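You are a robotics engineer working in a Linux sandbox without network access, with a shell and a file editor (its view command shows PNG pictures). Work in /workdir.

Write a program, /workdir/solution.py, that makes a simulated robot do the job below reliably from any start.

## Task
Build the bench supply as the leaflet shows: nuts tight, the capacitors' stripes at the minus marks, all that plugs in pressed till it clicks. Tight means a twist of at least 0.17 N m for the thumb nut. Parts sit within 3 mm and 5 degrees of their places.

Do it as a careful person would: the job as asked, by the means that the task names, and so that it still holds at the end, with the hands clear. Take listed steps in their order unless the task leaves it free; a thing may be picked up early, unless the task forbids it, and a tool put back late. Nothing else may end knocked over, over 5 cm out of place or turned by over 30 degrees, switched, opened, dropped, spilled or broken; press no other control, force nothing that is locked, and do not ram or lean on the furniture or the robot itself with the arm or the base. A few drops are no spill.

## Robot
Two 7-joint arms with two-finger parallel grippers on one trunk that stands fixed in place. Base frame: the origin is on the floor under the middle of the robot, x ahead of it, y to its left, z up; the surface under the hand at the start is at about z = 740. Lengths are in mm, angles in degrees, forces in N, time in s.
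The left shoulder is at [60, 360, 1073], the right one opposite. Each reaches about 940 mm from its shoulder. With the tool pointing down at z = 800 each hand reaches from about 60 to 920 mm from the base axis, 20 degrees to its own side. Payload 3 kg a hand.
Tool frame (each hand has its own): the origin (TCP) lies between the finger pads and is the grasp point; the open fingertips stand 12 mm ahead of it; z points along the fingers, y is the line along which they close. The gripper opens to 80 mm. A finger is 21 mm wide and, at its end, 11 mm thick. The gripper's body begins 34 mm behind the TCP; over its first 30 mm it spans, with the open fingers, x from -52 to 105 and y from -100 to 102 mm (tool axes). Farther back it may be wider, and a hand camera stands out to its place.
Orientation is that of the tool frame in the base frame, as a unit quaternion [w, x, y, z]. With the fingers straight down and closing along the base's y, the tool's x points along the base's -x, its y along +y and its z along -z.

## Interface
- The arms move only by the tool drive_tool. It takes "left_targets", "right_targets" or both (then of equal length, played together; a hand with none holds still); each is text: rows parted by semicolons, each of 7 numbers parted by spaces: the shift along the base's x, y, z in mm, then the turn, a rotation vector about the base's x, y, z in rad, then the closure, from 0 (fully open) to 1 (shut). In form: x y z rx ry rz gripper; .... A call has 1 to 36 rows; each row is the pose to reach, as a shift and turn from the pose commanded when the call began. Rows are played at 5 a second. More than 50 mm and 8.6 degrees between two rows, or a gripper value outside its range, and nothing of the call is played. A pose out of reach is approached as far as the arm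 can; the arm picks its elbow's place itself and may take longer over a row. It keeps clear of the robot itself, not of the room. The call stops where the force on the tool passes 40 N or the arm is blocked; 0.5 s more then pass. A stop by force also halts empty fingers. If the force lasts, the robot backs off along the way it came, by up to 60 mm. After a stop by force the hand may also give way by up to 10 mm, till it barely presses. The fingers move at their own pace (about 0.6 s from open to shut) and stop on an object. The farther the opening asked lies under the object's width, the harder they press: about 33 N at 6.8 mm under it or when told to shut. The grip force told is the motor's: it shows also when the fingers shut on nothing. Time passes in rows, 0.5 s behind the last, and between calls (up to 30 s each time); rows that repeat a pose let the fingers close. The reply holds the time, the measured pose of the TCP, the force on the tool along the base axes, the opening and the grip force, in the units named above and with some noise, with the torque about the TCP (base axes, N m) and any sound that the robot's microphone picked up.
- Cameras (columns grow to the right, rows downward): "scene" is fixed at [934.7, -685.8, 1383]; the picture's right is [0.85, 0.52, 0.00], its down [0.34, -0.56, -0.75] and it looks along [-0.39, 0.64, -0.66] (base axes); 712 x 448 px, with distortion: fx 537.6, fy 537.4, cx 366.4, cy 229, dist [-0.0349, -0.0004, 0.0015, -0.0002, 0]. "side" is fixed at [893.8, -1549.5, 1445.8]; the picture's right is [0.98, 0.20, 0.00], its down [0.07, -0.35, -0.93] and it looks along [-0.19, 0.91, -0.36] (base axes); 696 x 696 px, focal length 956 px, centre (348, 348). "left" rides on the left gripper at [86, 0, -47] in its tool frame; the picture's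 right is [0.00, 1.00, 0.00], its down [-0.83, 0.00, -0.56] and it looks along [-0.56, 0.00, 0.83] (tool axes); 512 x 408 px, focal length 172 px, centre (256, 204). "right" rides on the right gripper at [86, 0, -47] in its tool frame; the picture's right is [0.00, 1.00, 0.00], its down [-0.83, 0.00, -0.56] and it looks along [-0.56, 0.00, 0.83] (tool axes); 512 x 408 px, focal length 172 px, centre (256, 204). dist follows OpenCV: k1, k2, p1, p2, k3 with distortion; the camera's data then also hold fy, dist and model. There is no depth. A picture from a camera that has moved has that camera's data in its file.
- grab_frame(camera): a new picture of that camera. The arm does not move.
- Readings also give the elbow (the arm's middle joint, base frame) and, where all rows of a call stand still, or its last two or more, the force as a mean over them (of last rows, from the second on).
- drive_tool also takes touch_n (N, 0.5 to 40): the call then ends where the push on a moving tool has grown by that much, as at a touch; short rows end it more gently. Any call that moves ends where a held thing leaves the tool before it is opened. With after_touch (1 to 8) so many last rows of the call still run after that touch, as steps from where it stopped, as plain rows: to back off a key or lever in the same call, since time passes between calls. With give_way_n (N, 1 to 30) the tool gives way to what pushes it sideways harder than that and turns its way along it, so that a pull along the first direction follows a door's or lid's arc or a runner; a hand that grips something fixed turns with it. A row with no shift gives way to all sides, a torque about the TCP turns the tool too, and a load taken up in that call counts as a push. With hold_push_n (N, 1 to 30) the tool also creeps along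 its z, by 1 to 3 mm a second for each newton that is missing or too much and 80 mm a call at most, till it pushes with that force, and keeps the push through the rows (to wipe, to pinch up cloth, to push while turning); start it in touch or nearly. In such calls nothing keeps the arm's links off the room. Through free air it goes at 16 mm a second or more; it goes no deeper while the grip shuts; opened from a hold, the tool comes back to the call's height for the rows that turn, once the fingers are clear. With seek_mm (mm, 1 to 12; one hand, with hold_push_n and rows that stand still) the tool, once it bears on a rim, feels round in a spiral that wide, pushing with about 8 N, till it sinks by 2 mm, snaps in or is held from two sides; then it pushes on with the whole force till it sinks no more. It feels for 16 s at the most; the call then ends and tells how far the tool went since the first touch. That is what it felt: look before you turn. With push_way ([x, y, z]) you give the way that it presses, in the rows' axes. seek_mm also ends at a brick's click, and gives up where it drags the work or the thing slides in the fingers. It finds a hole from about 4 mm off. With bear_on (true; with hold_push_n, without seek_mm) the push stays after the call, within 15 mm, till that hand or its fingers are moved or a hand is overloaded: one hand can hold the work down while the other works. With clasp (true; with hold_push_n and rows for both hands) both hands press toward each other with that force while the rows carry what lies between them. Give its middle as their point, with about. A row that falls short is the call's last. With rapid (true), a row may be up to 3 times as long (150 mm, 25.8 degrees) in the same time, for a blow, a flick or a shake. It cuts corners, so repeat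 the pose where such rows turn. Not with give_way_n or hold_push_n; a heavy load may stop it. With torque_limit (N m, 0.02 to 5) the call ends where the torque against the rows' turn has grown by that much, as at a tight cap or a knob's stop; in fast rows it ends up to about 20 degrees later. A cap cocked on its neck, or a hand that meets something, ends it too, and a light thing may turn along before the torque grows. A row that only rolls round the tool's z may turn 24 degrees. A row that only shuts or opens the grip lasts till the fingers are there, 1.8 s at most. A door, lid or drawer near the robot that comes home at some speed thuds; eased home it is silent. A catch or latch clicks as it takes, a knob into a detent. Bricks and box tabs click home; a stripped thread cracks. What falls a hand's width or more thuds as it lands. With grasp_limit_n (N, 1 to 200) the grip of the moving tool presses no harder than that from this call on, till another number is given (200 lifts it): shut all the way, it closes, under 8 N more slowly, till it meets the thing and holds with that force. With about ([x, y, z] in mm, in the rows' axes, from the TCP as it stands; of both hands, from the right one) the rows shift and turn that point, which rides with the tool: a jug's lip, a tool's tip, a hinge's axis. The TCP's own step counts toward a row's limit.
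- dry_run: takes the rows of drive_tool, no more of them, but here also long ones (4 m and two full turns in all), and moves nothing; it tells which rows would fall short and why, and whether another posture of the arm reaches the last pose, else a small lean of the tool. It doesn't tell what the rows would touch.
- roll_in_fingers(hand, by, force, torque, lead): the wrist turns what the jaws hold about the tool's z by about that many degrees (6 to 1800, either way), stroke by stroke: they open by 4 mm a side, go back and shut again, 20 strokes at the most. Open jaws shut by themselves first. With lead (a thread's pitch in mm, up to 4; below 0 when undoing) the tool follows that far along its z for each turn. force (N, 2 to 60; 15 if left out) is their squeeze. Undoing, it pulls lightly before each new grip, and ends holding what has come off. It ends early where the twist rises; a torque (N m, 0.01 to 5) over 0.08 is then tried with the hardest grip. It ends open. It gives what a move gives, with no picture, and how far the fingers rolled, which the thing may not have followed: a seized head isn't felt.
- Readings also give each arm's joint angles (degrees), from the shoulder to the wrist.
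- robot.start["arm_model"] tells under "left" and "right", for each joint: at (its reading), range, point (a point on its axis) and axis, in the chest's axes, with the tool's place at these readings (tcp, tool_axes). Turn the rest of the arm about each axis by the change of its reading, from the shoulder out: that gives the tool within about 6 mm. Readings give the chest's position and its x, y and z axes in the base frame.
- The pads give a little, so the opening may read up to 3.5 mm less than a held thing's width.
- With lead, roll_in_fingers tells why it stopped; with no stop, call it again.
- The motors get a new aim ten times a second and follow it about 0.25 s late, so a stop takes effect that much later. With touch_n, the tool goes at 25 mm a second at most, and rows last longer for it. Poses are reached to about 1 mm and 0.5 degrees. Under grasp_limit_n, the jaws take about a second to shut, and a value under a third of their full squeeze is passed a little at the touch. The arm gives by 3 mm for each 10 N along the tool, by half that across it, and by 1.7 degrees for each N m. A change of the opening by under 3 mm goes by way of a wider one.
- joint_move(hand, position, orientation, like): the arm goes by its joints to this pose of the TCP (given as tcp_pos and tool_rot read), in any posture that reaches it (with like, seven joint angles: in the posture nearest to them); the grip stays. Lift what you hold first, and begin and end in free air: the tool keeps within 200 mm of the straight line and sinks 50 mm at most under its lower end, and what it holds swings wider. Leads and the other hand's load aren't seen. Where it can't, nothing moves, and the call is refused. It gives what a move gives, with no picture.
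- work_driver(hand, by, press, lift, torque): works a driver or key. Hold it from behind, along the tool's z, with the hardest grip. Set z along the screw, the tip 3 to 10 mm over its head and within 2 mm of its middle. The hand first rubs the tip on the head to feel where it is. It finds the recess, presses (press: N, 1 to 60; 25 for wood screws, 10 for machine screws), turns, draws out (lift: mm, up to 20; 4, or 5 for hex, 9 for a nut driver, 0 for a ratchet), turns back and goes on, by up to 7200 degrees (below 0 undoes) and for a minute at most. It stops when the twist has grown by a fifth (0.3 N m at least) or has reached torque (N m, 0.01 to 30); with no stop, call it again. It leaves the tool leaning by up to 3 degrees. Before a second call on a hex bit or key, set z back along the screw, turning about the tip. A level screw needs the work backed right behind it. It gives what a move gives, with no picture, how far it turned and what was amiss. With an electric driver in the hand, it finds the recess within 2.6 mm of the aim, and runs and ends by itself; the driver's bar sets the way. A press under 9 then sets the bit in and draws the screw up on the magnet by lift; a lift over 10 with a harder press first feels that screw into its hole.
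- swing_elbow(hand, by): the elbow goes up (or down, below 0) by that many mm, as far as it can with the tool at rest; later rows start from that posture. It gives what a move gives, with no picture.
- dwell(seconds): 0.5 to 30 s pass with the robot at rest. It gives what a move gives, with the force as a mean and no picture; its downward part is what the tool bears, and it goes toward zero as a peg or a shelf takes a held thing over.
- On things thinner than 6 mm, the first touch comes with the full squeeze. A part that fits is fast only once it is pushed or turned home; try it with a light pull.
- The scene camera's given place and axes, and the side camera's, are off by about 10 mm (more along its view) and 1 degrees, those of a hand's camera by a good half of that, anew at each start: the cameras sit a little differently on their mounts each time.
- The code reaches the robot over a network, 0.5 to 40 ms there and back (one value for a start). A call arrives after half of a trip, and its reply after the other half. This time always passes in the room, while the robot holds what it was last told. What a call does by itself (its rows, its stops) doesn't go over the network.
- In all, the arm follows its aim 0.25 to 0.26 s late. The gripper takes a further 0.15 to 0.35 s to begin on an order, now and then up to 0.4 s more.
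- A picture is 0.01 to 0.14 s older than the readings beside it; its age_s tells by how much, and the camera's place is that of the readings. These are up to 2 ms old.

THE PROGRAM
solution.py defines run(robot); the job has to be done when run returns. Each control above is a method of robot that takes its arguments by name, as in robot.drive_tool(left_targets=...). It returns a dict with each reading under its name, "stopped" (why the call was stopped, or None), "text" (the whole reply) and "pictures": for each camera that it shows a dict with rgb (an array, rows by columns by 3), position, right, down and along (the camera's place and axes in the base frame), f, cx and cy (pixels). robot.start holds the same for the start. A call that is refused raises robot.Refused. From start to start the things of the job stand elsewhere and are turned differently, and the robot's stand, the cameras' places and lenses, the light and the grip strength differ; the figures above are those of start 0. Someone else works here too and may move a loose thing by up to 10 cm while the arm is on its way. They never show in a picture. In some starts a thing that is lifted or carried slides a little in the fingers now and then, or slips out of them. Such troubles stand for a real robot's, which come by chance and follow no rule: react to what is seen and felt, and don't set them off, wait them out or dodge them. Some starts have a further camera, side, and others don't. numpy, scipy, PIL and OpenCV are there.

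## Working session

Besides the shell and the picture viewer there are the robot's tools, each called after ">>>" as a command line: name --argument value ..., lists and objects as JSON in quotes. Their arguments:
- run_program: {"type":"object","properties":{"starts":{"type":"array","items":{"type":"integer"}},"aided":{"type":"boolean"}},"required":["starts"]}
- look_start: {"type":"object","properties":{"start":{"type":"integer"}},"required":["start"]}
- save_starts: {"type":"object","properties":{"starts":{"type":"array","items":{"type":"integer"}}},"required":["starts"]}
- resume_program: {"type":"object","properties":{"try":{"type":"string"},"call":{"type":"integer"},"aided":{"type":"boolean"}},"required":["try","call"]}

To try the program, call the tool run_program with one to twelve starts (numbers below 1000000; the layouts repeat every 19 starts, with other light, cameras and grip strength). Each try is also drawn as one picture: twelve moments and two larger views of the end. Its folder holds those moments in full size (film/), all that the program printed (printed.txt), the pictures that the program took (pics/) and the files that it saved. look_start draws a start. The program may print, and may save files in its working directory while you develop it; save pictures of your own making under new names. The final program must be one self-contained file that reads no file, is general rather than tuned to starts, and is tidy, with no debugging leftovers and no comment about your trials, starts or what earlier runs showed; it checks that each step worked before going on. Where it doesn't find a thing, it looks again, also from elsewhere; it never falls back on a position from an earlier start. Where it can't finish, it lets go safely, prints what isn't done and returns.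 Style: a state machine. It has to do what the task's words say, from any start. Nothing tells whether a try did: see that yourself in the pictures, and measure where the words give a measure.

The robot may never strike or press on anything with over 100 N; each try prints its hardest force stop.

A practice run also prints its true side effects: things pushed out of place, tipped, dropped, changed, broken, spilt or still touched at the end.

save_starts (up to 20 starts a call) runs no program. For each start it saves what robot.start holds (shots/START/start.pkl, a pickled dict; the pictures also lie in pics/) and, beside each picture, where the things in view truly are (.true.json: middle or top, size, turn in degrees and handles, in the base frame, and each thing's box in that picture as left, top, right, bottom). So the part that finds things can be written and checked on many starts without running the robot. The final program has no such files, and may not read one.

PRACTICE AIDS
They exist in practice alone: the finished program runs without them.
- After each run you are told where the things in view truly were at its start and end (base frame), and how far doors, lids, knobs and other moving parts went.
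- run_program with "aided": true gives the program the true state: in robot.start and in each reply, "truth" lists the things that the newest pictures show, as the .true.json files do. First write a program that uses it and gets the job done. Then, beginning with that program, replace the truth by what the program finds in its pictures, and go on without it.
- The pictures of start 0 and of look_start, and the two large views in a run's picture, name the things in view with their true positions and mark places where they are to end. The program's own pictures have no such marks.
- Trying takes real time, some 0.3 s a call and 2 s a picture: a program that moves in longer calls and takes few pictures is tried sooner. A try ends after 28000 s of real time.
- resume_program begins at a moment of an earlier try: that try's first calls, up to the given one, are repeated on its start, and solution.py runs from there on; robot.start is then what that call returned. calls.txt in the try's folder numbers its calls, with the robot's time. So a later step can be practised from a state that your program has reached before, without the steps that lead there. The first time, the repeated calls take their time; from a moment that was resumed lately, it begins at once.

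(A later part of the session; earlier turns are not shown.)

```bash
cd /workdir && cat src/h_plan.py
```

```text
# ---------------------------------------------------------------- the leaflet's steps

class Fixing(Enum):
    REST = "stands loose on the bench"
    RACK = "stands in its rack"
    STACK = "slides into its place"
    SCREW = "is screwed down a stud"
    PLUG = "is pressed in till it clicks"
    CLIP = "is let go just short of its seat and pushed home"


@dataclass(eq=False)
class Step:
    """A part's seat on its base, how far above the seat it begins to enter, and what holds it there."""
    number: int
    kind: Kind
    base: Kind
    seat: np.ndarray
    entry: float
    fixing: Fixing

    @property
    def any_turn(self):
        return self.kind.period == 0 and self.kind is not CAPACITOR

    @property
    def clicks(self):
        return self.fixing in (Fixing.PLUG, Fixing.CLIP)

    @property
    def detour(self):
        return self.fixing in (Fixing.REST, Fixing.RACK)


def leaflet_steps():
    return [
        *[Step(2, SPACER, CHASSIS, shift(*at, 9), 33, Fixing.STACK) for at in SHORT_STUDS],
        Step(2, RING, CHASSIS, shift(*TALL_STUD, 10), 59, Fixing.STACK),
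        Step(3, BOARD, CHASSIS, shift(-37, -43, 23), 19, Fixing.STACK),
        Step(3, DISC, CHASSIS, shift(*TALL_STUD, 40), 29, Fixing.STACK),
        *[Step(4, NUT, CHASSIS, shift(*at, 25), 17, Fixing.SCREW) for at in SHORT_STUDS],
        Step(4, NUT, CHASSIS, shift(*TALL_STUD, 52), 17, Fixing.SCREW),
        *[Step(5, CAPACITOR, BOARD, shift(x, 0, 10), 7, Fixing.PLUG) for x in SOCKETS[1:3]],
        Step(6, RELAY, BOARD, shift(SOCKETS[3], 0, 10), 7, Fixing.PLUG),
        Step(6, RECTIFIER, BOARD, shift(SOCKETS[0], 0, 10), 7, Fixing.PLUG),
        Step(7, FUSE, CHASSIS, shift(*FUSE_HOLDER, 43), 27, Fixing.PLUG),
        Step(7, SINK, CHASSIS, shift(*SINK_SEAT, 17), 7, Fixing.PLUG),
        Step(7, FAN, CHASSIS, shift(*FAN_SLOT, 9), 13, Fixing.STACK),
        Step(8, PANEL, CHASSIS, shift(101, 0, 9), 8, Fixing.PLUG),
        Step(9, METER, PANEL, shift(*WINDOW, 27), 16, Fixing.CLIP),
        Step(10, RED_KNOB, PANEL, shift(*SHAFTS[0], 46), 11, Fixing.CLIP),
        Step(10, BLUE_KNOB, PANEL, shift(*SHAFTS[1], 46), 11, Fixing.CLIP),
    ]


# ---------------------------------------------------------------- taking hold

@dataclass
class Grasp:
    """The tool's pose on a part that it holds, the part's width there, and what speaks against it.

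    With a skew the hand comes at that angle to the part, which turns as the fingers shut.
    """
    pose: np.ndarray
    width: float
    cost: float
    skew: float = 0.0
    tumbled: bool = False

    @property
    def approach(self):
        return placed(*self.pose[:3, 3], self.skew) @ shift(*-self.pose[:3, 3]) @ self.pose

    @property
    def span(self):
        return self.width + 41 * abs(math.sin(math.radians(self.skew)))


ROUND, ACROSS, ALONG = range(0, 360, 10), (0, 180), (90, -90)
STEEP, FLAT = (0, -10, 10, -17, 17, -24, 24, -31, -38, -45), (-38, -43, -48, -54)


def from_above(tip, width, yaws=ROUND, at=(0, 0), leans=STEEP, cost=0.0, skew=0.0):
    """Grasps of a standing part, with the fingertips reaching down to the height tip."""
    return [Grasp(shift(*at, tip + tip_depth(lean)) @ pointing_down(yaw, lean), width, cost + 0.006 * abs(lean), skew)
            for lean in leans for yaw in yaws]


KNOB_GRASPS = from_above(3, 20.2) + from_above(8, 20.2, cost=0.1) + [
    replace(grasp, pose=grasp.pose @ shift(z=-5)) for grasp in from_above(3, 20.2, range(0, 360, 5), leans=FLAT, cost=0.12)]
GRASPS = {
    SPACER: from_above(3, 14) + from_above(7, 14, cost=0.15),
    RING: from_above(19.5, 58.4, leans=(0,)),
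    DISC: from_above(5, 17.4),
    BOARD: from_above(3.5, 20, ALONG, (-78, -25), (0, 10, -10)),
    NUT: from_above(9.5, 24),
    CAPACITOR: from_above(15, 21.8) + from_above(24, 21.8, cost=0.1),
    RELAY: from_above(5, 25.6, ACROSS),
    RECTIFIER: from_above(3, 21.4, ACROSS),
    SINK: from_above(24, 49.8, ACROSS),
    FUSE: from_above(2.5, 16.4),
    FAN: from_above(24, 12, ALONG) + from_above(24, 41, ACROSS) + from_above(29, 41, ACROSS, leans=FLAT, cost=0.05)
    + [grasp for yaw in ALONG for skew in (0, -12, 12, -24, 24)
       for grasp in from_above(27, 12, (yaw,), (0, yaw / 10), FLAT, 0.1, skew)],
    PANEL: from_above(36, 56.4, ALONG, (0, -10)) + from_above(46.5, 44, ACROSS, (0, -28.2), cost=0.05)
    + from_above(34, 19, ACROSS, (0, 60.6), cost=0.5),
    METER: [grasp for tip, cost in ((18.5, 0), (22, 0.15)) for width, yaws in ((42.7, ALONG), (37, ACROSS))
            for grasp in from_above(tip, width, yaws, cost=cost)],
    RED_KNOB: KNOB_GRASPS,
    BLUE_KNOB: KNOB_GRASPS,
}
PUSH_SPOTS = {PANEL: [(*SHAFTS[0], 56), (27, -28, 42.8), (-27, -28, 42.8)]}
BENCH_LEANS = (0, -15, 15, -30, 25, -39, 31, -46, 36, -53)


def hand_depth(lean):
    """How high the TCP has to stay above the bench at this lean."""
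    return max(tip_depth(lean) + 1.5, 8 - carry(pointing_down(0, lean), HAND_CORNERS)[:, 2].min())


def upright_grid(xs, zs):
    return np.array([(x, 0, z) for x in xs for z in zs])


def tumbled_grasps(kind, pose):
    """Grasps across the body of a part that is not upright; turning the hand about its y then rights the part."""
    body, full_bite = kind.solids[0], min(2 + 0.25 * kind.span, 10)
    fall = math.degrees(math.atan2(pose[2, 1], pose[2, 0]))
    for yaw, length, width in body.sections(fall):
        x, y, z = (pose @ turn("z", yaw))[2, :3]
        if abs(y) > 0.37 or width > 66:
            continue
        tilt, skin = math.degrees(math.atan2(x, z)), carry(turn("z", -yaw), kind.skin)
        face = upright_grid(np.linspace(-length / 2, length / 2, 1 + int(length / 4)), np.linspace(body.low, body.high, 12))
        places = upright_grid(np.arange(-length / 2 - 20, length / 2 + 20, 1.5), np.arange(body.low - 20, body.high + 20, 1.5))

        def spare_height(tilt, lean):
            up = turn("y", tilt)[:3, 2]
            return places @ up - (skin @ up).min() - hand_depth(lean)

        for pick_lean in BENCH_LEANS:
            lean = wrap(pick_lean - tilt)
            end_lean, axes = np.clip(lean, -46, 31), pointing_down(0, lean)[:3, :3]
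            across, _, deep = np.moveaxis((face @ axes)[None] - (places @ axes)[:, None], -1, 0)
            bite = np.min([10.5 - np.abs(across), 12 - deep, deep + 8], axis=0).max(1).clip(None, full_bite)
            spare = spare_height(tilt, pick_lean), spare_height(end_lean - lean, end_lean)
            worth = bite + 0.3 * spare[1].clip(None, 0) + 0.05 * np.minimum(*spare).clip(0, 6)
            worth[(spare[0] < 0) | (bite < 3) | (places @ axes[:, 2] > (skin @ axes[:, 2]).min() + 26)] = -np.inf
            best = worth.argmax()
            if worth[best] > 0:
                yield Grasp(turn("z", yaw) @ shift(*places[best]) @ pointing_down(0, lean), width,
                            0.003 * abs(pick_lean) + 0.5 * abs(y) + 0.5 * (1 - bite[best] / full_bite), tumbled=True)


def grasps_for(kind, pose):
    return (GRASPS[kind] if tilt_of(pose) < 25 else []) + ([] if upright(pose) else list(tumbled_grasps(kind, pose)))


def tipped(kind, pose, axis):
    """The pose on the bench that a part tips into about this axis when it is let go; in doubt, the worse one."""
    points, angles = carry(pose, kind.skin), np.radians(np.arange(-120, 121, 3))
    middle = points.mean(0)
    ups = np.outer(np.cos(angles), UP) + np.outer(np.sin(angles), np.cross(UP, axis))
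    heights, ends = ((middle - points) @ ups.T).max(0), []
    for i in (38, 42):
        while 0 < i < 80 and heights[i] > heights[i - 1:i + 2].min():
            i += heights[i - 1:i + 2].argmin() - 1
        ends.append(shift(*middle[:2], TABLE + heights[i]) @ spin(angles[i] * axis) @ shift(*-middle) @ pose)
    return levelled(kind, max(ends, key=tilt_of))


# ---------------------------------------------------------------- planning

DETOUR_COST = 0.25


@dataclass
class Hold:
    """A pose of the hand on a part: how comfortable it is, up to 1, and how wide the fingers can open."""
    stance: np.ndarray
    ease: float
    opening: float


@dataclass
class Plan:
    """One way to carry a part to the seat of a step."""
    score: float
    step: Step
    arm: Arm
    thing: Thing
    grasp: Grasp
    pick: Hold
    end: Hold
    failures: int = 0

    @property
    def approach(self):
        return self.thing.pose @ self.grasp.approach


def best_first(entries):
    """Yields plans, the best first. An entry is a score and a plan, or the most to hope for and more entries."""
    queue, order = [], itertools.count()
    while True:
        for score, entry in entries:
            heapq.heappush(queue, (-score, next(order), entry))
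        if not queue:
            return
        entries = heapq.heappop(queue)[2]
        if isinstance(entries, Plan):
            yield entries
            entries = ()


class Planner:
    """Finds ways to bring one thing to the seat of a step, or to a place from which that is easier."""

    def __init__(self, bench, arms, thing, step):
        self.bench, self.arms, self.thing, self.kind, self.step = bench, arms, thing, thing.kind, step
        self.obstacles, self.holds = bench.obstacles(thing), {}

    def hold(self, arm, tool, width):
        """The hand at this pose round something so wide; None if it is out of reach or would touch anything."""
        key = arm.side, width, tuple(tool.round(2).ravel())
        if key not in self.holds:
            reach, options = arm.comfort(tool), []
            for play in (6, 4, 2.5) if reach > 0 else ():
                room = self.bench.room(arm, tool, width + 2 * play, self.obstacles, 10.0)
                if room > 1:
                    options.append((min(reach, (room - 1) / 7) - 0.04 * (6 - play), width + 2 * play))
                if not -3 < room < 8:
                    break
            self.holds[key] = Hold(arm.stance(tool), *max(options)) if options else None
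        return self.holds[key]

    def entries(self, pose, ends):
        """Entries for best_first, from the thing at this pose. ends gives groups of steps, and their cost, for a grasp."""
        for grasp, arm in itertools.product(grasps_for(self.kind, pose), self.arms):
            cost = grasp.cost + 0.03 * (arm is not self.arms[0])
            yield 1 - cost, self.take(arm, grasp, pose, cost, ends)

    def take(self, arm, grasp, pose, cost, ends):
        pick = self.hold(arm, pose @ grasp.approach, grasp.span)
        for more, steps in ends(grasp) if pick else ():
            yield pick.ease - cost - more, self.bring(arm, grasp, pick, cost + more, steps)

    def bring(self, arm, grasp, pick, cost, steps):
        for step in steps:
            end = self.hold(arm, self.bench.seat(step) @ grasp.pose, grasp.width)
            if end:
                effort = steps_for(pick.stance - arm.stance(arm.pose), 40) + steps_for(end.stance - pick.stance, 40)
                score = min(pick.ease, end.ease) + 0.1 * (pick.ease + end.ease - 2) - cost - 0.002 * effort
                yield score, Plan(score, step, arm, self.thing, grasp, pick, end)

    def in_seat(self, grasp):
        """The step with each turn that the part may have. Only parts with pins go in with the hand lying flat."""
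        lean, step = heading_of(grasp.pose)[1], self.step
        if -60 < lean < 45 and not (grasp.tumbled and abs(lean) > 25 and not self.kind.pins):
            yaws = range(0, 360, 20) if step.any_turn else (0,)
            yield 0, (replace(step, seat=step.seat @ turn("z", yaw)) for yaw in yaws)

    def aside(self, grasp):
        """The steps that put the part into a hole of its rack, or on a free spot as upright as may be."""
        kind, own_lean = self.kind, heading_of(grasp.pose)[1]
        rise = max(tip_depth(own_lean) + 2 - grasp.pose[2, 3], 0)
        if -60 < own_lean < 45 and rise < kind.pins - 4:
            yaws = range(0, 360, 20) if self.step.any_turn else (0, 180)
            yield 0.003 * abs(own_lean), self.detours(self.free_holes, yaws, shift(z=rise), Fixing.RACK, kind.pins - rise)
        for lean in (own_lean, *(BENCH_LEANS if grasp.tumbled and abs(own_lean) > 25 else ())):
            if -60 < lean < 40:
                pose = pointing_down(0, lean) @ inverse(grasp.pose)
                height = max(-carry(pose, kind.skin)[:, 2].min(), hand_depth(lean))
                pose = shift(*-carry(pose, kind.middle)[:2], height) @ pose
                after = raised(tipped(kind, pose, np.array([0, 1, 0])), -TABLE)
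                fall = carry(pose, kind.middle)[2] - carry(after, kind.middle)[2]
                cost = 0.003 * abs(lean) + 0.03 * abs(fall) + tilt_of(after) / 60
                yield cost, self.detours(self.free_spots, range(0, 360, 30), pose, Fixing.REST, 0)

    def detours(self, places, yaws, pose, fixing, entry):
        back = inverse(self.bench.chassis.pose)
        for place, yaw in itertools.product(places, yaws):
            yield Step(self.step.number, self.kind, CHASSIS, back @ place @ turn("z", yaw) @ pose, entry, fixing)

    @cached_property
    def free_spots(self):
        return [shift(*spot) for spot in self.bench.free_spots(self.thing)]

    @cached_property
    def free_holes(self):
        return [hole.pose for hole in self.bench.holes if hole.kind is self.kind
                and all(distance(hole.pose, thing.pose) > 8 for thing in self.bench.others(self.thing))]

    def direct(self):
        return self.entries(self.thing.pose, self.in_seat)

    def onward(self, grasp):
        yield from self.in_seat(grasp)
        if grasp.tumbled:
            yield from ((cost + DETOUR_COST, steps) for cost, steps in self.aside(grasp))

    def roundabout(self):
        """Plans that first put the thing aside, the best first, judged also by how it can go on from there."""
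        found = {}
        for plan in itertools.islice(best_first(self.entries(self.thing.pose, self.aside)), 300):
            after = self.bench.seat(plan.step)
            if plan.step.fixing is Fixing.REST:
                after = tipped(self.kind, after, (after @ plan.grasp.pose)[:3, 1])
            key = round(tilt_of(after) / 30), round(plan.end.stance[3] / 60), plan.arm.side
            if key not in found and len(found) < 10:
                following = next(best_first(self.entries(after, self.onward)), None)
                score = min(plan.score + tilt_of(after) / 60, following.score if following else -5)
                found[key] = replace(plan, score=score + 0.05 * plan.score - DETOUR_COST)
        return sorted(found.values(), key=lambda plan: -plan.score)

    def put_down(self, arm, grasp):
        """The best plan to put aside the thing that is in the hand, or None."""
        pick = Hold(arm.stance(arm.pose), 1, arm.opening)
        return next(best_first((1 - cost, self.bring(arm, grasp, pick, cost, steps))
                               for cost, steps in self.aside(grasp)), None)

    def fingertips(self):
        """An arm and its pose with the shut fingertips on top of the thing, or None."""
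        top = max(self.kind.solids, key=lambda solid: solid.high)
        spots = PUSH_SPOTS.get(self.kind, [(*top.at, top.high)])
        for (x, y, z), lean, arm in itertools.product(spots, (0, -17, -31), self.arms):
            tools = [self.thing.pose @ grasp.pose for grasp in from_above(z, 0, at=(x, y), leans=(lean,))]
            tools = [tool for tool in tools if self.hold(arm, tool, 0) and self.hold(arm, tool, 0).ease > 0.2]
            if tools:
                return arm, max(tools, key=lambda tool: self.hold(arm, tool, 0).ease - angle(tool, arm.pose) / 360)
        return None


def viewpoints(bench, arm, target, height):
    """The poses from which this hand can look at the target from about this height, in the order of their yaws."""
    obstacles, tools = bench.obstacles(), []
    for yaw in range(0, 360, 20):
        options = (shift(*target + rise * UP) @ pointing_down(yaw, lean) @ shift(-30, 0, -height)
                   for rise in (0, 25, 50) for lean in (0, -20, 20, -35))
        tools += itertools.islice((tool for tool in options if arm.comfort(tool) > 0.5
                                   and bench.room(arm, tool, 80.0, obstacles, 15.0) > 14), 1)
    return sorted(tools, key=lambda tool: arm.stance(tool)[3])
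```

```bash
cd /workdir && cat src/d_view.py src/e_find.py
```

```text
# ---------------------------------------------------------------- pictures

class View:
    """One picture of a hand camera, with the hand's pose and opening at that moment."""

    def __init__(self, picture, tool, opening, mount, bench_colour):
        self.rgb = np.ascontiguousarray(picture["rgb"])
        self.colours = self.rgb.astype(np.float32)
        self.focal = picture["f"]
        self.centre = np.array([picture["cx"], picture["cy"]]) - 0.5
        self.told = shift(*picture["position"])
        self.told[:3, :3] = Rotation.from_matrix(
            np.stack([picture["right"], picture["down"], picture["along"]], 1)).as_matrix()
        self.tool, self.opening, self.hand = tool, opening, HAND_BODY + fingers(opening)
        self.bench_colour = bench_colour
        self.remount(mount)

    def remount(self, mount):
        self.pose = self.told @ mount
        self.eye = self.pose[:3, 3]
        self.open = np.pad(np.ones(np.array(self.rgb.shape[:2]) - 8, np.uint8), 4)
        for solid in self.hand:
            pixels = self.project(carry(self.tool, solid.skin(20.0))).clip(-1e4, 1e4)
            cv2.fillConvexPoly(self.open, cv2.convexHull(pixels.astype(np.int32)), 0)

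    def project(self, points):
        local = (points - self.eye) @ self.pose[:3, :3]
        return local[..., :2] / np.maximum(local[..., 2:], 1.0) * self.focal + self.centre

    def shows(self, pixels):
        """Which pixels lie in the picture and off the hand."""
        return cv2.remap(self.open, pixels.astype(np.float32), None, cv2.INTER_NEAREST) > 0

    def worth(self, points):
        """Near and steep views of a place count for more."""
        way = (self.eye - points).astype(np.float32)
        return (200 * way[..., 2] / np.einsum("...i,...i", way, way)) ** 2

    def clear(self, points, things=()):
        """Which points neither the hand nor one of the things hides."""
        pixels = self.project(points)
        free = ((pixels >= 5) & (pixels < np.array(self.rgb.shape[1::-1]) - 5)).all(-1)
        middle = points.mean(0)
        spread = np.linalg.norm(points - middle, axis=1).max()
        near = [t for t in things if off_line(t.pose[:2, 3], middle[:2], self.eye[:2]) < t.kind.radius + spread]
        for solids, pose in [(self.hand, self.tool)] + [(t.kind.solids, t.pose) for t in near]:
            back = inverse(pose)
            free &= ~hidden(solids, carry(back, points), carry(back, self.eye), 0.8)
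        return free

    def sample(self, pixels):
        return cv2.remap(self.colours, pixels.astype(np.float32), None, cv2.INTER_CUBIC)

    def tones(self, colours):
        """Colours of this picture, in the terms in which a kind of part has them."""
        red, green, blue = np.moveaxis(np.log(colours.clip(0) + 4), -1, 0)
        return np.stack([red - green, blue - green, (red + green + blue) / 3], -1) - self.bench_colour


HAND_BODY = (Box((64, 204), -100, -34), Box((24, 36), -90, -42, (-42, 0)))


@cache
def fingers(opening):
    """The fingers in the tool frame."""
    return tuple(Box((21, outer - inner), low, high, (0, side * (opening + inner + outer) / 2))
                 for inner, outer, low, high in ((0, 11, -8, 12), (2, 17, -16, -2), (4, 22, -24, -10), (4, 27, -34, -20))
                 for side in (-1, 1))


def calibrate(views):
    """Finds how the camera really sits on its hand, from points seen in several of the views."""
    sift, found = cv2.SIFT_create(contrastThreshold=0.02, enable_precise_upscale=True), []
    mask = np.full(views[0].rgb.shape[:2], 255, np.uint8)
    mask[250:, :200] = mask[250:, 320:] = mask[350:] = 0
    for view in views:
        keys, looks = sift.detectAndCompute(cv2.cvtColor(view.rgb, cv2.COLOR_RGB2GRAY), mask)
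        rays = np.c_[(np.array([k.pt for k in keys]) - view.centre) / view.focal, np.ones(len(keys))]
        found.append((rays, np.sqrt(looks / looks.sum(1, keepdims=True))))
    pairs = [(i, j, found[i][0][a.queryIdx], found[j][0][a.trainIdx])
             for i, j in itertools.combinations(range(len(views)), 2)
             for a, b in cv2.BFMatcher().knnMatch(found[i][1], found[j][1], k=2)
             if a.distance < 0.72 * b.distance]
    first, second, rays_a, rays_b = map(np.array, zip(*pairs))

    def misses(x):
        poses = np.array([view.told for view in views]) @ moved(x)
        one, two = poses[first], poses[second]
        a = np.einsum("nij,nj->ni", one[:, :3, :3], rays_a)
        b = np.einsum("nij,nj->ni", two[:, :3, :3], rays_b)
        base, normal = two[:, :3, 3] - one[:, :3, 3], np.cross(a, b)
        lines = np.c_[np.einsum("nij,ni->nj", one[:, :3, :2], np.cross(b, base)),
                      np.einsum("nij,ni->nj", two[:, :3, :2], np.cross(base, a))]
        depths = [(np.cross(base, ray) * normal).sum(1) / ((normal ** 2).sum(1) + 1e-12) for ray in (b, a)]
        error = (base * normal).sum(1) / (np.linalg.norm(lines, axis=1) + 1e-9) * views[0].focal
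        return error, (np.minimum(*depths) > 40) & (depths[0] < 1500), one[:, :3, 3] + a * depths[0][:, None]

    x, scale = np.zeros(6), np.array([6, 6, 6, 1.1, 1.1, 1.1])
    for limit in (8, 3, 1.5, 0.8, 0.6):
        error, ahead, points = misses(x)
        good = ahead & (np.abs(error) < limit)
        x = least_squares(lambda x: np.r_[misses(x)[0][good], 0.2 * x / scale], x,
                          loss="soft_l1", f_scale=limit / 4, x_scale=scale).x
    return moved(x), points[good]


def edge_pixels(view, kind, pose, others):
    """The model's edge points that this view shows: points, pixels and normals in the picture."""
    edges = kind.edges(carry(inverse(pose), view.eye))
    if upright(pose):
        edges = edges[edges[:, 2] > -0.1]
    if not len(edges):
        return np.zeros((3, 0, 3))
    points = carry(pose, edges[:, :3])
    pixels = view.project(points)
    tangents = view.project(carry(pose, edges[:, :3] + 0.1 * edges[:, 3:])) - pixels
    lengths = np.linalg.norm(tangents, axis=1)
    keep = view.clear(points, others) & (lengths > 0.015)
    normals = tangents[keep][:, ::-1] * (1, -1) / lengths[keep, None]
    return edges[keep, :3], pixels[keep], normals


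def nearest_edges(view, pixels, normals, reach):
    """How far along each normal the picture has an edge, and how strong it is."""
    steps = np.arange(-reach - 1.5, reach + 1.6, 0.5)
    lines = pixels[:, None] + steps[None, :, None] * normals[:, None]
    across = (normals[:, ::-1] * (-1, 1))[:, None]
    profile = sum(view.sample(lines + k * across) for k in (-1, 0, 1)) / 3
    slope = np.linalg.norm(profile[:, 3:] - profile[:, :-3], axis=2)
    offsets = (steps[3:] + steps[:-3]) / 2
    peaks = (slope[:, 1:-1] >= slope[:, 2:]) & (slope[:, 1:-1] >= slope[:, :-2])
    best = (np.sqrt(slope[:, 1:-1]) * peaks * np.exp(-0.5 * (offsets[1:-1] / reach) ** 2)).argmax(1) + 1
    rows = np.arange(len(pixels))
    before, top, after = (slope[rows, best + k] for k in (-1, 0, 1))
    fine = np.clip(0.25 * (before - after) / np.minimum(before - 2 * top + after, -1e-6), -0.5, 0.5)
    return offsets[best] + fine, top * peaks[rows, best - 1]


def match_edges(kind, pose_at, freedom, views, others, reaches):
    """Finds the values x at which the model, at pose_at(x, view), lies on the edges in the views.

    freedom tells how far each value may stray. Returns x and which edge points are borne out.
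    """
    x, prior = np.zeros(len(freedom)), np.diag(0.5 / np.square(freedom))
    for reach in reaches:
        slopes, errors, strengths = [], [], []
        for view in views:
            points, pixels, normals = edge_pixels(view, kind, pose_at(x, view), others)
            if len(points) < 5:
                continue
            error, strength = nearest_edges(view, pixels, normals, reach)
            nudged = [view.project(carry(pose_at(x + 0.01 * unit, view), points)) for unit in np.eye(len(x))]
            slopes.append(((np.array(nudged) - pixels) * normals).sum(2).T / 0.01)
            errors.append(error)
            strengths.append(strength)
        if not errors:
            return x, np.zeros(1, bool)
        slope, error = np.vstack(slopes), np.concatenate(errors)
        trust, step = np.clip((np.concatenate(strengths) - 8) / 25, 0, 1), 0 * x
        for _ in range(6):
            weight = trust / (1 + ((error - slope @ step) / (0.3 * reach)) ** 2) ** 2
            step = np.linalg.solve(slope.T @ (slope * weight[:, None]) + prior,
                                   slope.T @ (weight * error) - prior @ x)
        x = x + step
    return x, (np.abs(error - slope @ step) < 0.8) & (trust > 0.1)


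def fit(kind, pose, views, others=(), freedom=None, axes=None, reaches=(4, 3, 2, 1.5, 1.5)):
    """The pose near this one that the views bear out best, and the share of its edges that they do.

    freedom tells how far it may shift along and turn about the axes; without it, it stays standing.
    """
    freedom = np.array(freedom or (20, 20, 0, 0, 0, 20 if kind.period or not upright(pose) else 0), float)
    axes = shift(*carry(pose, kind.middle)) if axes is None else axes
    local, free = inverse(axes) @ pose, np.eye(6)[freedom > 0]

    def pose_at(x, _):
        return axes @ moved(x @ free) @ local

    x, borne_out = match_edges(kind, pose_at, freedom[freedom > 0], views, others, reaches)
    return pose_at(x, None), float(borne_out.mean())


def evidence(kind, pose, views, others):
    """How many of the model's edge points the views bear out at this pose, less those they do not."""
    borne_out = match_edges(kind, lambda x, _: pose @ shift(*x), (0.1,) * 3, views, others, (1.5,))[1]
    return float((borne_out - 0.45).sum())


def refine_mount(views, thing):
    """The last correction to a camera's mount, from a known thing that stands on the bench."""
    def pose_at(x, view):
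        return view.pose @ inverse(view.pose @ moved(x[:6])) @ thing.pose @ placed(x[6], x[7], 0, x[8])

    freedom = (1, 1, 2, 0.2, 0.2, 0.2, 20, 20, 20)
    return moved(match_edges(thing.kind, pose_at, freedom, views, (), (4, 3, 2, 1.5, 1.5, 1.5))[0][:6])


# ---------------------------------------------------------------- finding things

class Area:
    """A level patch of the bench as all the views together show it from above."""

    def __init__(self, views, frame, half, step=1.0):
        self.views, self.frame, self.step = views, frame, step
        self.grid = np.stack(np.meshgrid(*[np.arange(-h, h, step) for h in half]), -1)
        self.fields = {}

    def points(self, height):
        return carry(self.frame, np.dstack([self.grid, np.full(self.grid.shape[:2], height)]))

    def edge_field(self, height):
        """At each place, the direction (as twice its angle) and sureness of an edge at that height."""
        if height not in self.fields:
            points = self.points(height).astype(np.float32)
            total, weights = 0.0, 1e-9
            for view in self.views:
                pixels = view.project(points)
                weight = view.worth(points) * cv2.erode(view.shows(pixels).astype(np.float32), None)
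                picture = view.sample(pixels)
                gx, gy = (cv2.Sobel(picture, cv2.CV_32F, *order) for order in ((1, 0), (0, 1)))
                xx, yy, xy = (np.einsum("ijk,ijk->ij", a, b) for a, b in ((gx, gx), (gy, gy), (gx, gy)))
                total = total + np.array([xx - yy, 2 * xy]) * (weight / (xx + yy + 70 ** 2))
                weights = weights + weight
            self.fields[height] = (total / weights).astype(np.float32)
        return self.fields[height]

    def scores(self, kind, rest, yaw):
        """How well the part's outline lies on the edges, for each place of its middle."""
        outline, size = kind.outline, math.ceil(kind.radius / self.step) + 1
        cells = np.rint(carry(turn("z", yaw), outline[:, :3])[:, :2] / self.step).astype(int) + size
        doubled = 2 * (np.arctan2(outline[:, 4], outline[:, 3]) + math.radians(yaw))
        total, heights = 0.0, 3 * np.rint((rest + outline[:, 2]) / 3)
        for height in np.unique(heights):
            level = heights == height
            if level.mean() < 0.1:
                continue
            for edges, wave in zip(self.edge_field(height), (np.cos, np.sin)):
                stencil = np.zeros((2 * size + 1,) * 2, np.float32)
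                np.add.at(stencil, (cells[level, 1], cells[level, 0]), -wave(doubled[level]))
                total = total + cv2.filter2D(edges, -1, stencil, borderType=cv2.BORDER_CONSTANT)
        return total / len(outline)

    def candidates(self, kind, rest, count):
        """The poses where the part's outline fits best."""
        turns = math.ceil(math.radians(kind.period) * kind.radius / (3 * self.step)) or 1
        yaws = np.arange(turns) * kind.period / turns
        scores = np.array([self.scores(kind, rest, yaw) for yaw in yaws])
        best, which = scores.max(0), scores.argmax(0)
        peaks = np.argwhere(best >= cv2.dilate(best, np.ones((9, 9))))
        peaks = peaks[np.argsort(-best[tuple(peaks.T)])][:count]
        return [self.frame @ placed(*self.grid[i, j], rest, yaws[which[i, j]]) for i, j in peaks]


def colour_of(points, views, others=()):
    """The colour of these points in each view that shows them, and the worth of those views."""
    colours, weights = [], []
    for view in views:
        shown = points[view.clear(points, others)]
        if len(shown) > len(points) / 3:
            colours.append(view.tones(np.median(view.sample(view.project(shown)[None])[0], axis=0)))
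            weights.append(float(view.worth(shown).mean()))
    return np.reshape(colours, (-1, 3)), np.array(weights)


def alike(tones, colour):
    spread = np.r_[0.13 + 0.3 * np.abs(colour[:2]), 0.7]
    return np.exp(-0.5 * (((tones - colour) / spread) ** 2).sum(-1))


def coated(kind, tones):
    """From 0 to 1: whether these could be the part's colours, in light or shade."""
    return np.max([alike(tones + (0, 0, shade), coat)
                   for coat in kind.coats or [kind.colour] for shade in (0, 0.6)], axis=0)


def likeness(kind, pose, views, others):
    """From 0 to 1: whether the part has its colour at this pose."""
    if upright(pose):
        colours, weights = colour_of(carry(pose, kind.face[:, :3]), views, others)
        return float(alike(colours, kind.colour) @ weights / (weights.sum() + 1e-12))
    core = carry(pose, kind.core)
    tones = [view.tones(view.sample(view.project(core)[None])[0])[view.clear(core, others)] for view in views]
    return min(1.0, 1.5 * coated(kind, np.vstack(tones)).sum() / (sum(map(len, tones)) + 1e-12))


def judge(kind, pose, views, others):
    """Fits the part near this pose; returns the pose and, from 0 to 1, how sure it is to be there."""
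    face = carry(pose, kind.face[:, :3])
    views = sorted(views, key=lambda view: -view.worth(face).mean() * view.clear(face, others).mean())[:6]
    if likeness(kind, pose, views, others) < 0.03:
        return pose, 0.0
    pose, share = fit(kind, pose, views, others, reaches=(3, 2, 1.5))
    return pose, share * likeness(kind, pose, views, others) ** 0.3


def search(kind, rest, area, others):
    """All the places in the area where such a part may stand at that height, the surest first."""
    found, large = [], kind.radius > 50
    for pose in area.candidates(kind, rest, 8 if large else 30):
        body = carry(pose, kind.skin[kind.skin[:, 2] > 1])
        if all(thing.gap(body).min() > -4.5 for thing in others):
            found += [judge(kind, pose @ placed(0, aside, 0, yaw), area.views, others)
                      for yaw in ((0, 180) if kind.period == 360 else (0,)) for aside in ((0, -3, 3) if large else (0,))]
    return sorted(found, key=lambda entry: -entry[1])


SIDES = Rotation.create_group("O")


class Clues:
    """Where one view has edges and a part's colours, for trying very many poses of the part at once."""

    def __init__(self, view, kind):
        self.view, self.kind = view, kind
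        self.coat = coated(kind, view.tones(view.colours)).astype(np.float32) * view.open
        picture = np.log(view.colours + 25)
        gx, gy = (cv2.Sobel(picture, cv2.CV_32F, *order) for order in ((1, 0), (0, 1)))
        xx, yy, xy = (np.einsum("ijk,ijk->ij", a, b) for a, b in ((gx, gx), (gy, gy), (gx, gy)))
        self.edges = np.dstack([xx - yy, 2 * xy]) * (view.open / (xx + yy + 0.6))[..., None]

    def at(self, picture, pixels):
        column, row = np.moveaxis(np.rint(pixels).astype(int), -1, 0)
        return picture[row.clip(0, len(picture) - 1), column.clip(0, picture.shape[1] - 1)]

    def promise(self, middles):
        """Whether there is anything like the part about each of these points."""
        size = self.kind.span * self.view.focal / 160
        busy = cv2.GaussianBlur(np.linalg.norm(self.edges, axis=2), (0, 0), size / 1.5)
        return self.at(cv2.GaussianBlur(self.coat, (0, 0), size / 3) * np.minimum(busy, 0.2), self.view.project(middles))

    def scores(self, turns, middles, blur):
        """How well the part fits for each of these turns (matrices) with its middle at these points."""
        kind, view = self.kind, self.view
        sights = np.einsum("nji,nj->ni", turns, view.eye - middles)
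        edges, backs = kind.looks[(sights @ SIGHTS.T).argmax(1)], turns.transpose(0, 2, 1)
        points = (edges[..., :3] - kind.middle) @ backs + middles[:, None]
        pixels = view.project(points)
        x, y = np.moveaxis(view.project(points + edges[..., 3:] @ backs) - pixels, -1, 0)
        found = self.at(cv2.GaussianBlur(self.edges, (0, 0), blur) * (0.6 + 0.7 * blur), pixels)
        lined = (found[..., 0] * (y * y - x * x) - found[..., 1] * 2 * x * y) / (x * x + y * y + 0.02)
        coat = self.at(self.coat, view.project((kind.core - kind.middle) @ backs + middles[:, None]))
        return lined.clip(-0.3, 0.8).mean(1) * np.minimum(1.5 * coat.mean(1) + 0.1, 1)


def apart(points, scores, spacing, count):
    """The indices of the best of the points that keep this distance from each other."""
    chosen, scores = [], scores.copy()
    while len(chosen) < count and scores.max() > -np.inf:
        chosen.append(scores.argmax())
        scores[np.linalg.norm(points - points[chosen[-1]], axis=1) < spacing] = -np.inf
    return chosen


def guesses(kind, views, target, reach, others):
    """Poses near the target in which the part may lie, whichever way up: random tries, the best bred on."""
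    chance, clues = np.random.default_rng(0), [Clues(view, kind) for view in views]
    size = kind.solids[0].skin(4.0).std(0).min()
    middles = (*target[:2], TABLE) + chance.uniform((-reach, -reach, size), (reach, reach, 75), (150000, 3))
    promise = np.mean([np.log(clue.promise(middles) + 0.01) for clue in clues], axis=0)
    best = np.argsort(-promise)[:20000]
    middles, promise = middles[best], promise[best]
    gaps = np.min([middles[:, 2] - TABLE] + [thing.gap(middles) for thing in others], axis=0)
    promise[(gaps < 2) | (gaps > kind.span + 3)] = -np.inf
    places = middles[apart(middles, promise, 0.8 * kind.span, 30)]
    shown = np.array([view.clear(places, others) for view in views])
    origins = chance.integers(len(places), size=50000)
    lying = Rotation.from_rotvec(chance.uniform(0, 2 * np.pi, (35000, 1)) * UP) * SIDES[chance.integers(24, size=35000)]
    turns = Rotation.concatenate([lying, Rotation.random(15000, random_state=0)])
    middles, scale = places[origins], min(0.25 * kind.span, 8)
    for blur in np.geomspace(1.2 + kind.span / 10, 1.0, 6):
        turns = Rotation.from_rotvec(chance.normal(0, 0.7 * scale / kind.span, middles.shape)) * turns
        middles = middles + chance.normal(0, scale, middles.shape)
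        scores = sum(clue.scores(turns.as_matrix(), middles, blur) * seen[origins] for clue, seen in zip(clues, shown))
        scores /= shown.sum(0)[origins] + 1
        ends = np.hstack([middles, middles + kind.span * turns.apply(UP)])
        best = apart(ends, scores, 0.5 * kind.span, 60)
        poses = [shift(*middles[i]) @ spin(turns[i].as_rotvec()) @ shift(*-kind.middle) for i in best]
        best = np.repeat(best, 200)
        turns, middles, origins, scale = turns[best], middles[best], origins[best], 0.62 * scale
    return poses[:12]


def laid(kind, pose):
    """The part tilted to the nearest pose in which it can rest on something level."""
    planes, down = ConvexHull(kind.skin - kind.middle).equations, -pose[2, :3]
    for _ in range(10):
        down = planes[(planes[:, :3] @ down / planes[:, 3]).argmin(), :3]
    tilt = Rotation.align_vectors([-UP], [pose[:3, :3] @ down])[0].as_rotvec()
    middle = carry(pose, kind.middle)
    return shift(*middle) @ spin(tilt) @ shift(*-middle) @ pose


def settle(kind, pose, views, others, tilting=20):
    """Fits the part near this pose; returns the pose and how sure it is to be there."""
    pose, share = fit(kind, pose, views, others, (20, 20, 20, tilting, tilting, 20), reaches=(4, 3, 2, 1.5))
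    body = carry(pose, kind.skin[kind.skin[:, 2] > (1 if upright(pose) else -99)])
    if carry(pose, kind.skin)[:, 2].min() < TABLE - 3 or any(thing.gap(body).min() < -6.5 for thing in others):
        return pose, 0.0
    return pose, share * likeness(kind, pose, views, others) ** 0.3


def find_anyhow(kind, views, target, reach, others, hint):
    """The likeliest pose of the part near the target or the hint, however it has fallen, and how sure that is."""
    area = Area(views, shift(*target[:2], TABLE), (reach + kind.radius,) * 2, 1.3 + 1.3 * (kind.radius > 50))
    standing = [hint] + [pose for rest in (0, 10, 32) for pose in area.candidates(kind, rest, 3)]
    found = [settle(kind, pose, views, others) for pose in standing + guesses(kind, views, target, reach, others)]
    pose, sureness = max(found, key=lambda entry: entry[1])
    middle = kind.core.mean(0)
    found = [settle(kind, pose @ shift(*middle) @ spin(way) @ shift(*-middle), views, others) for way in SIDES.as_rotvec()]
    found = [entry for entry in found if entry[1] > 0.75 * sureness] + [(pose, sureness)]
    pose, sureness = max(found, key=lambda entry: evidence(kind, entry[0], views, others))
    resting, nearly = settle(kind, laid(kind, pose), views, others, tilting=0)
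    alone = all(thing.gap(carry(resting, kind.skin)).min() > 5 for thing in others)
    return (resting, nearly) if nearly > (0.7 if alone else 0.92) * sureness else (pose, sureness)


def find_leaflet(points, front):
    """The steep plane that most of the points lie on: its normal toward front and a point on it."""
    points = points[(points[:, 2] > TABLE + 20) & (points[:, 2] < TABLE + 300)]
    best, chance = points[:0], np.random.default_rng(0)
    for _ in range(400 if len(points) > 30 else 0):
        a, b, c = points[chance.choice(len(points), 3, replace=False)]
        normal = np.cross(b - a, c - a)
        normal /= np.linalg.norm(normal) + 1e-9
        near = points[np.abs((points - a) @ normal) < 2]
        if 0.1 < abs(normal[2]) < 0.8 and len(near) > len(best):
            best = near
    if len(best) < 30:
        return None
    middle = best.mean(0)
    normal = np.linalg.svd(best - middle, full_matrices=False)[2][2]
    return normal * np.sign((front - middle) @ normal), middle


def stripe_contrast(pose, views, others):
    """How much paler a capacitor at this pose is on its -y side than next to it; a little, if that is not seen."""
    bearings = np.radians(np.array([-50, -40, -8, 0, 8, 40, 50]) - 90)
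    ways = np.c_[np.cos(bearings), np.sin(bearings), 0 * bearings] @ pose[:3, :3].T
    side = pose[:3, 3] + 10.9 * ways + np.arange(10, 30, 4)[:, None, None] * pose[:3, 2]
    total, weights = 0.015, 0.05
    for view in views:
        sight = (view.eye - side[2, 3]) / np.linalg.norm(view.eye - side[2, 3])
        flanks = [i for i in (0, 1, 5, 6) if ways[i] @ sight > 0.3]
        if flanks and ways[3] @ sight > 0.35 and view.clear(side.reshape(-1, 3), others).all():
            colours = np.log(view.sample(view.project(side)).clip(0) + 4)
            pale = np.median(colours[..., 2] - 0.6 * colours[..., 0], axis=0)
            total += (ways[3] @ sight) * (pale[2:5].min() - pale[flanks].mean())
            weights += ways[3] @ sight
    return total / weights


def turned_by_pins(thing, views, others):
    """The capacitor's pose, turned about its axis as its pins and its stripe show."""
    return max((thing.pose @ turn("z", roll) for roll in range(0, 360, 4)),
               key=lambda pose: evidence(thing.kind, pose, views, others) + 15 * stripe_contrast(pose, views, others))


def turned_by_dial(thing, views, others):
    """The meter's pose, turned so that its letter, which is below the middle, stands upright."""
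    below, above = (colour_of(carry(thing.pose, circle(1.2, 28.3, (0, y))[:, :3]), views, others) for y in (-4, 4))
    brightness = [colours[:, 2] @ weights / (weights.sum() + 1e-12) for colours, weights in (below, above)]
    return thing.pose @ turn("z", 180 * (brightness[0] > brightness[1]))
```

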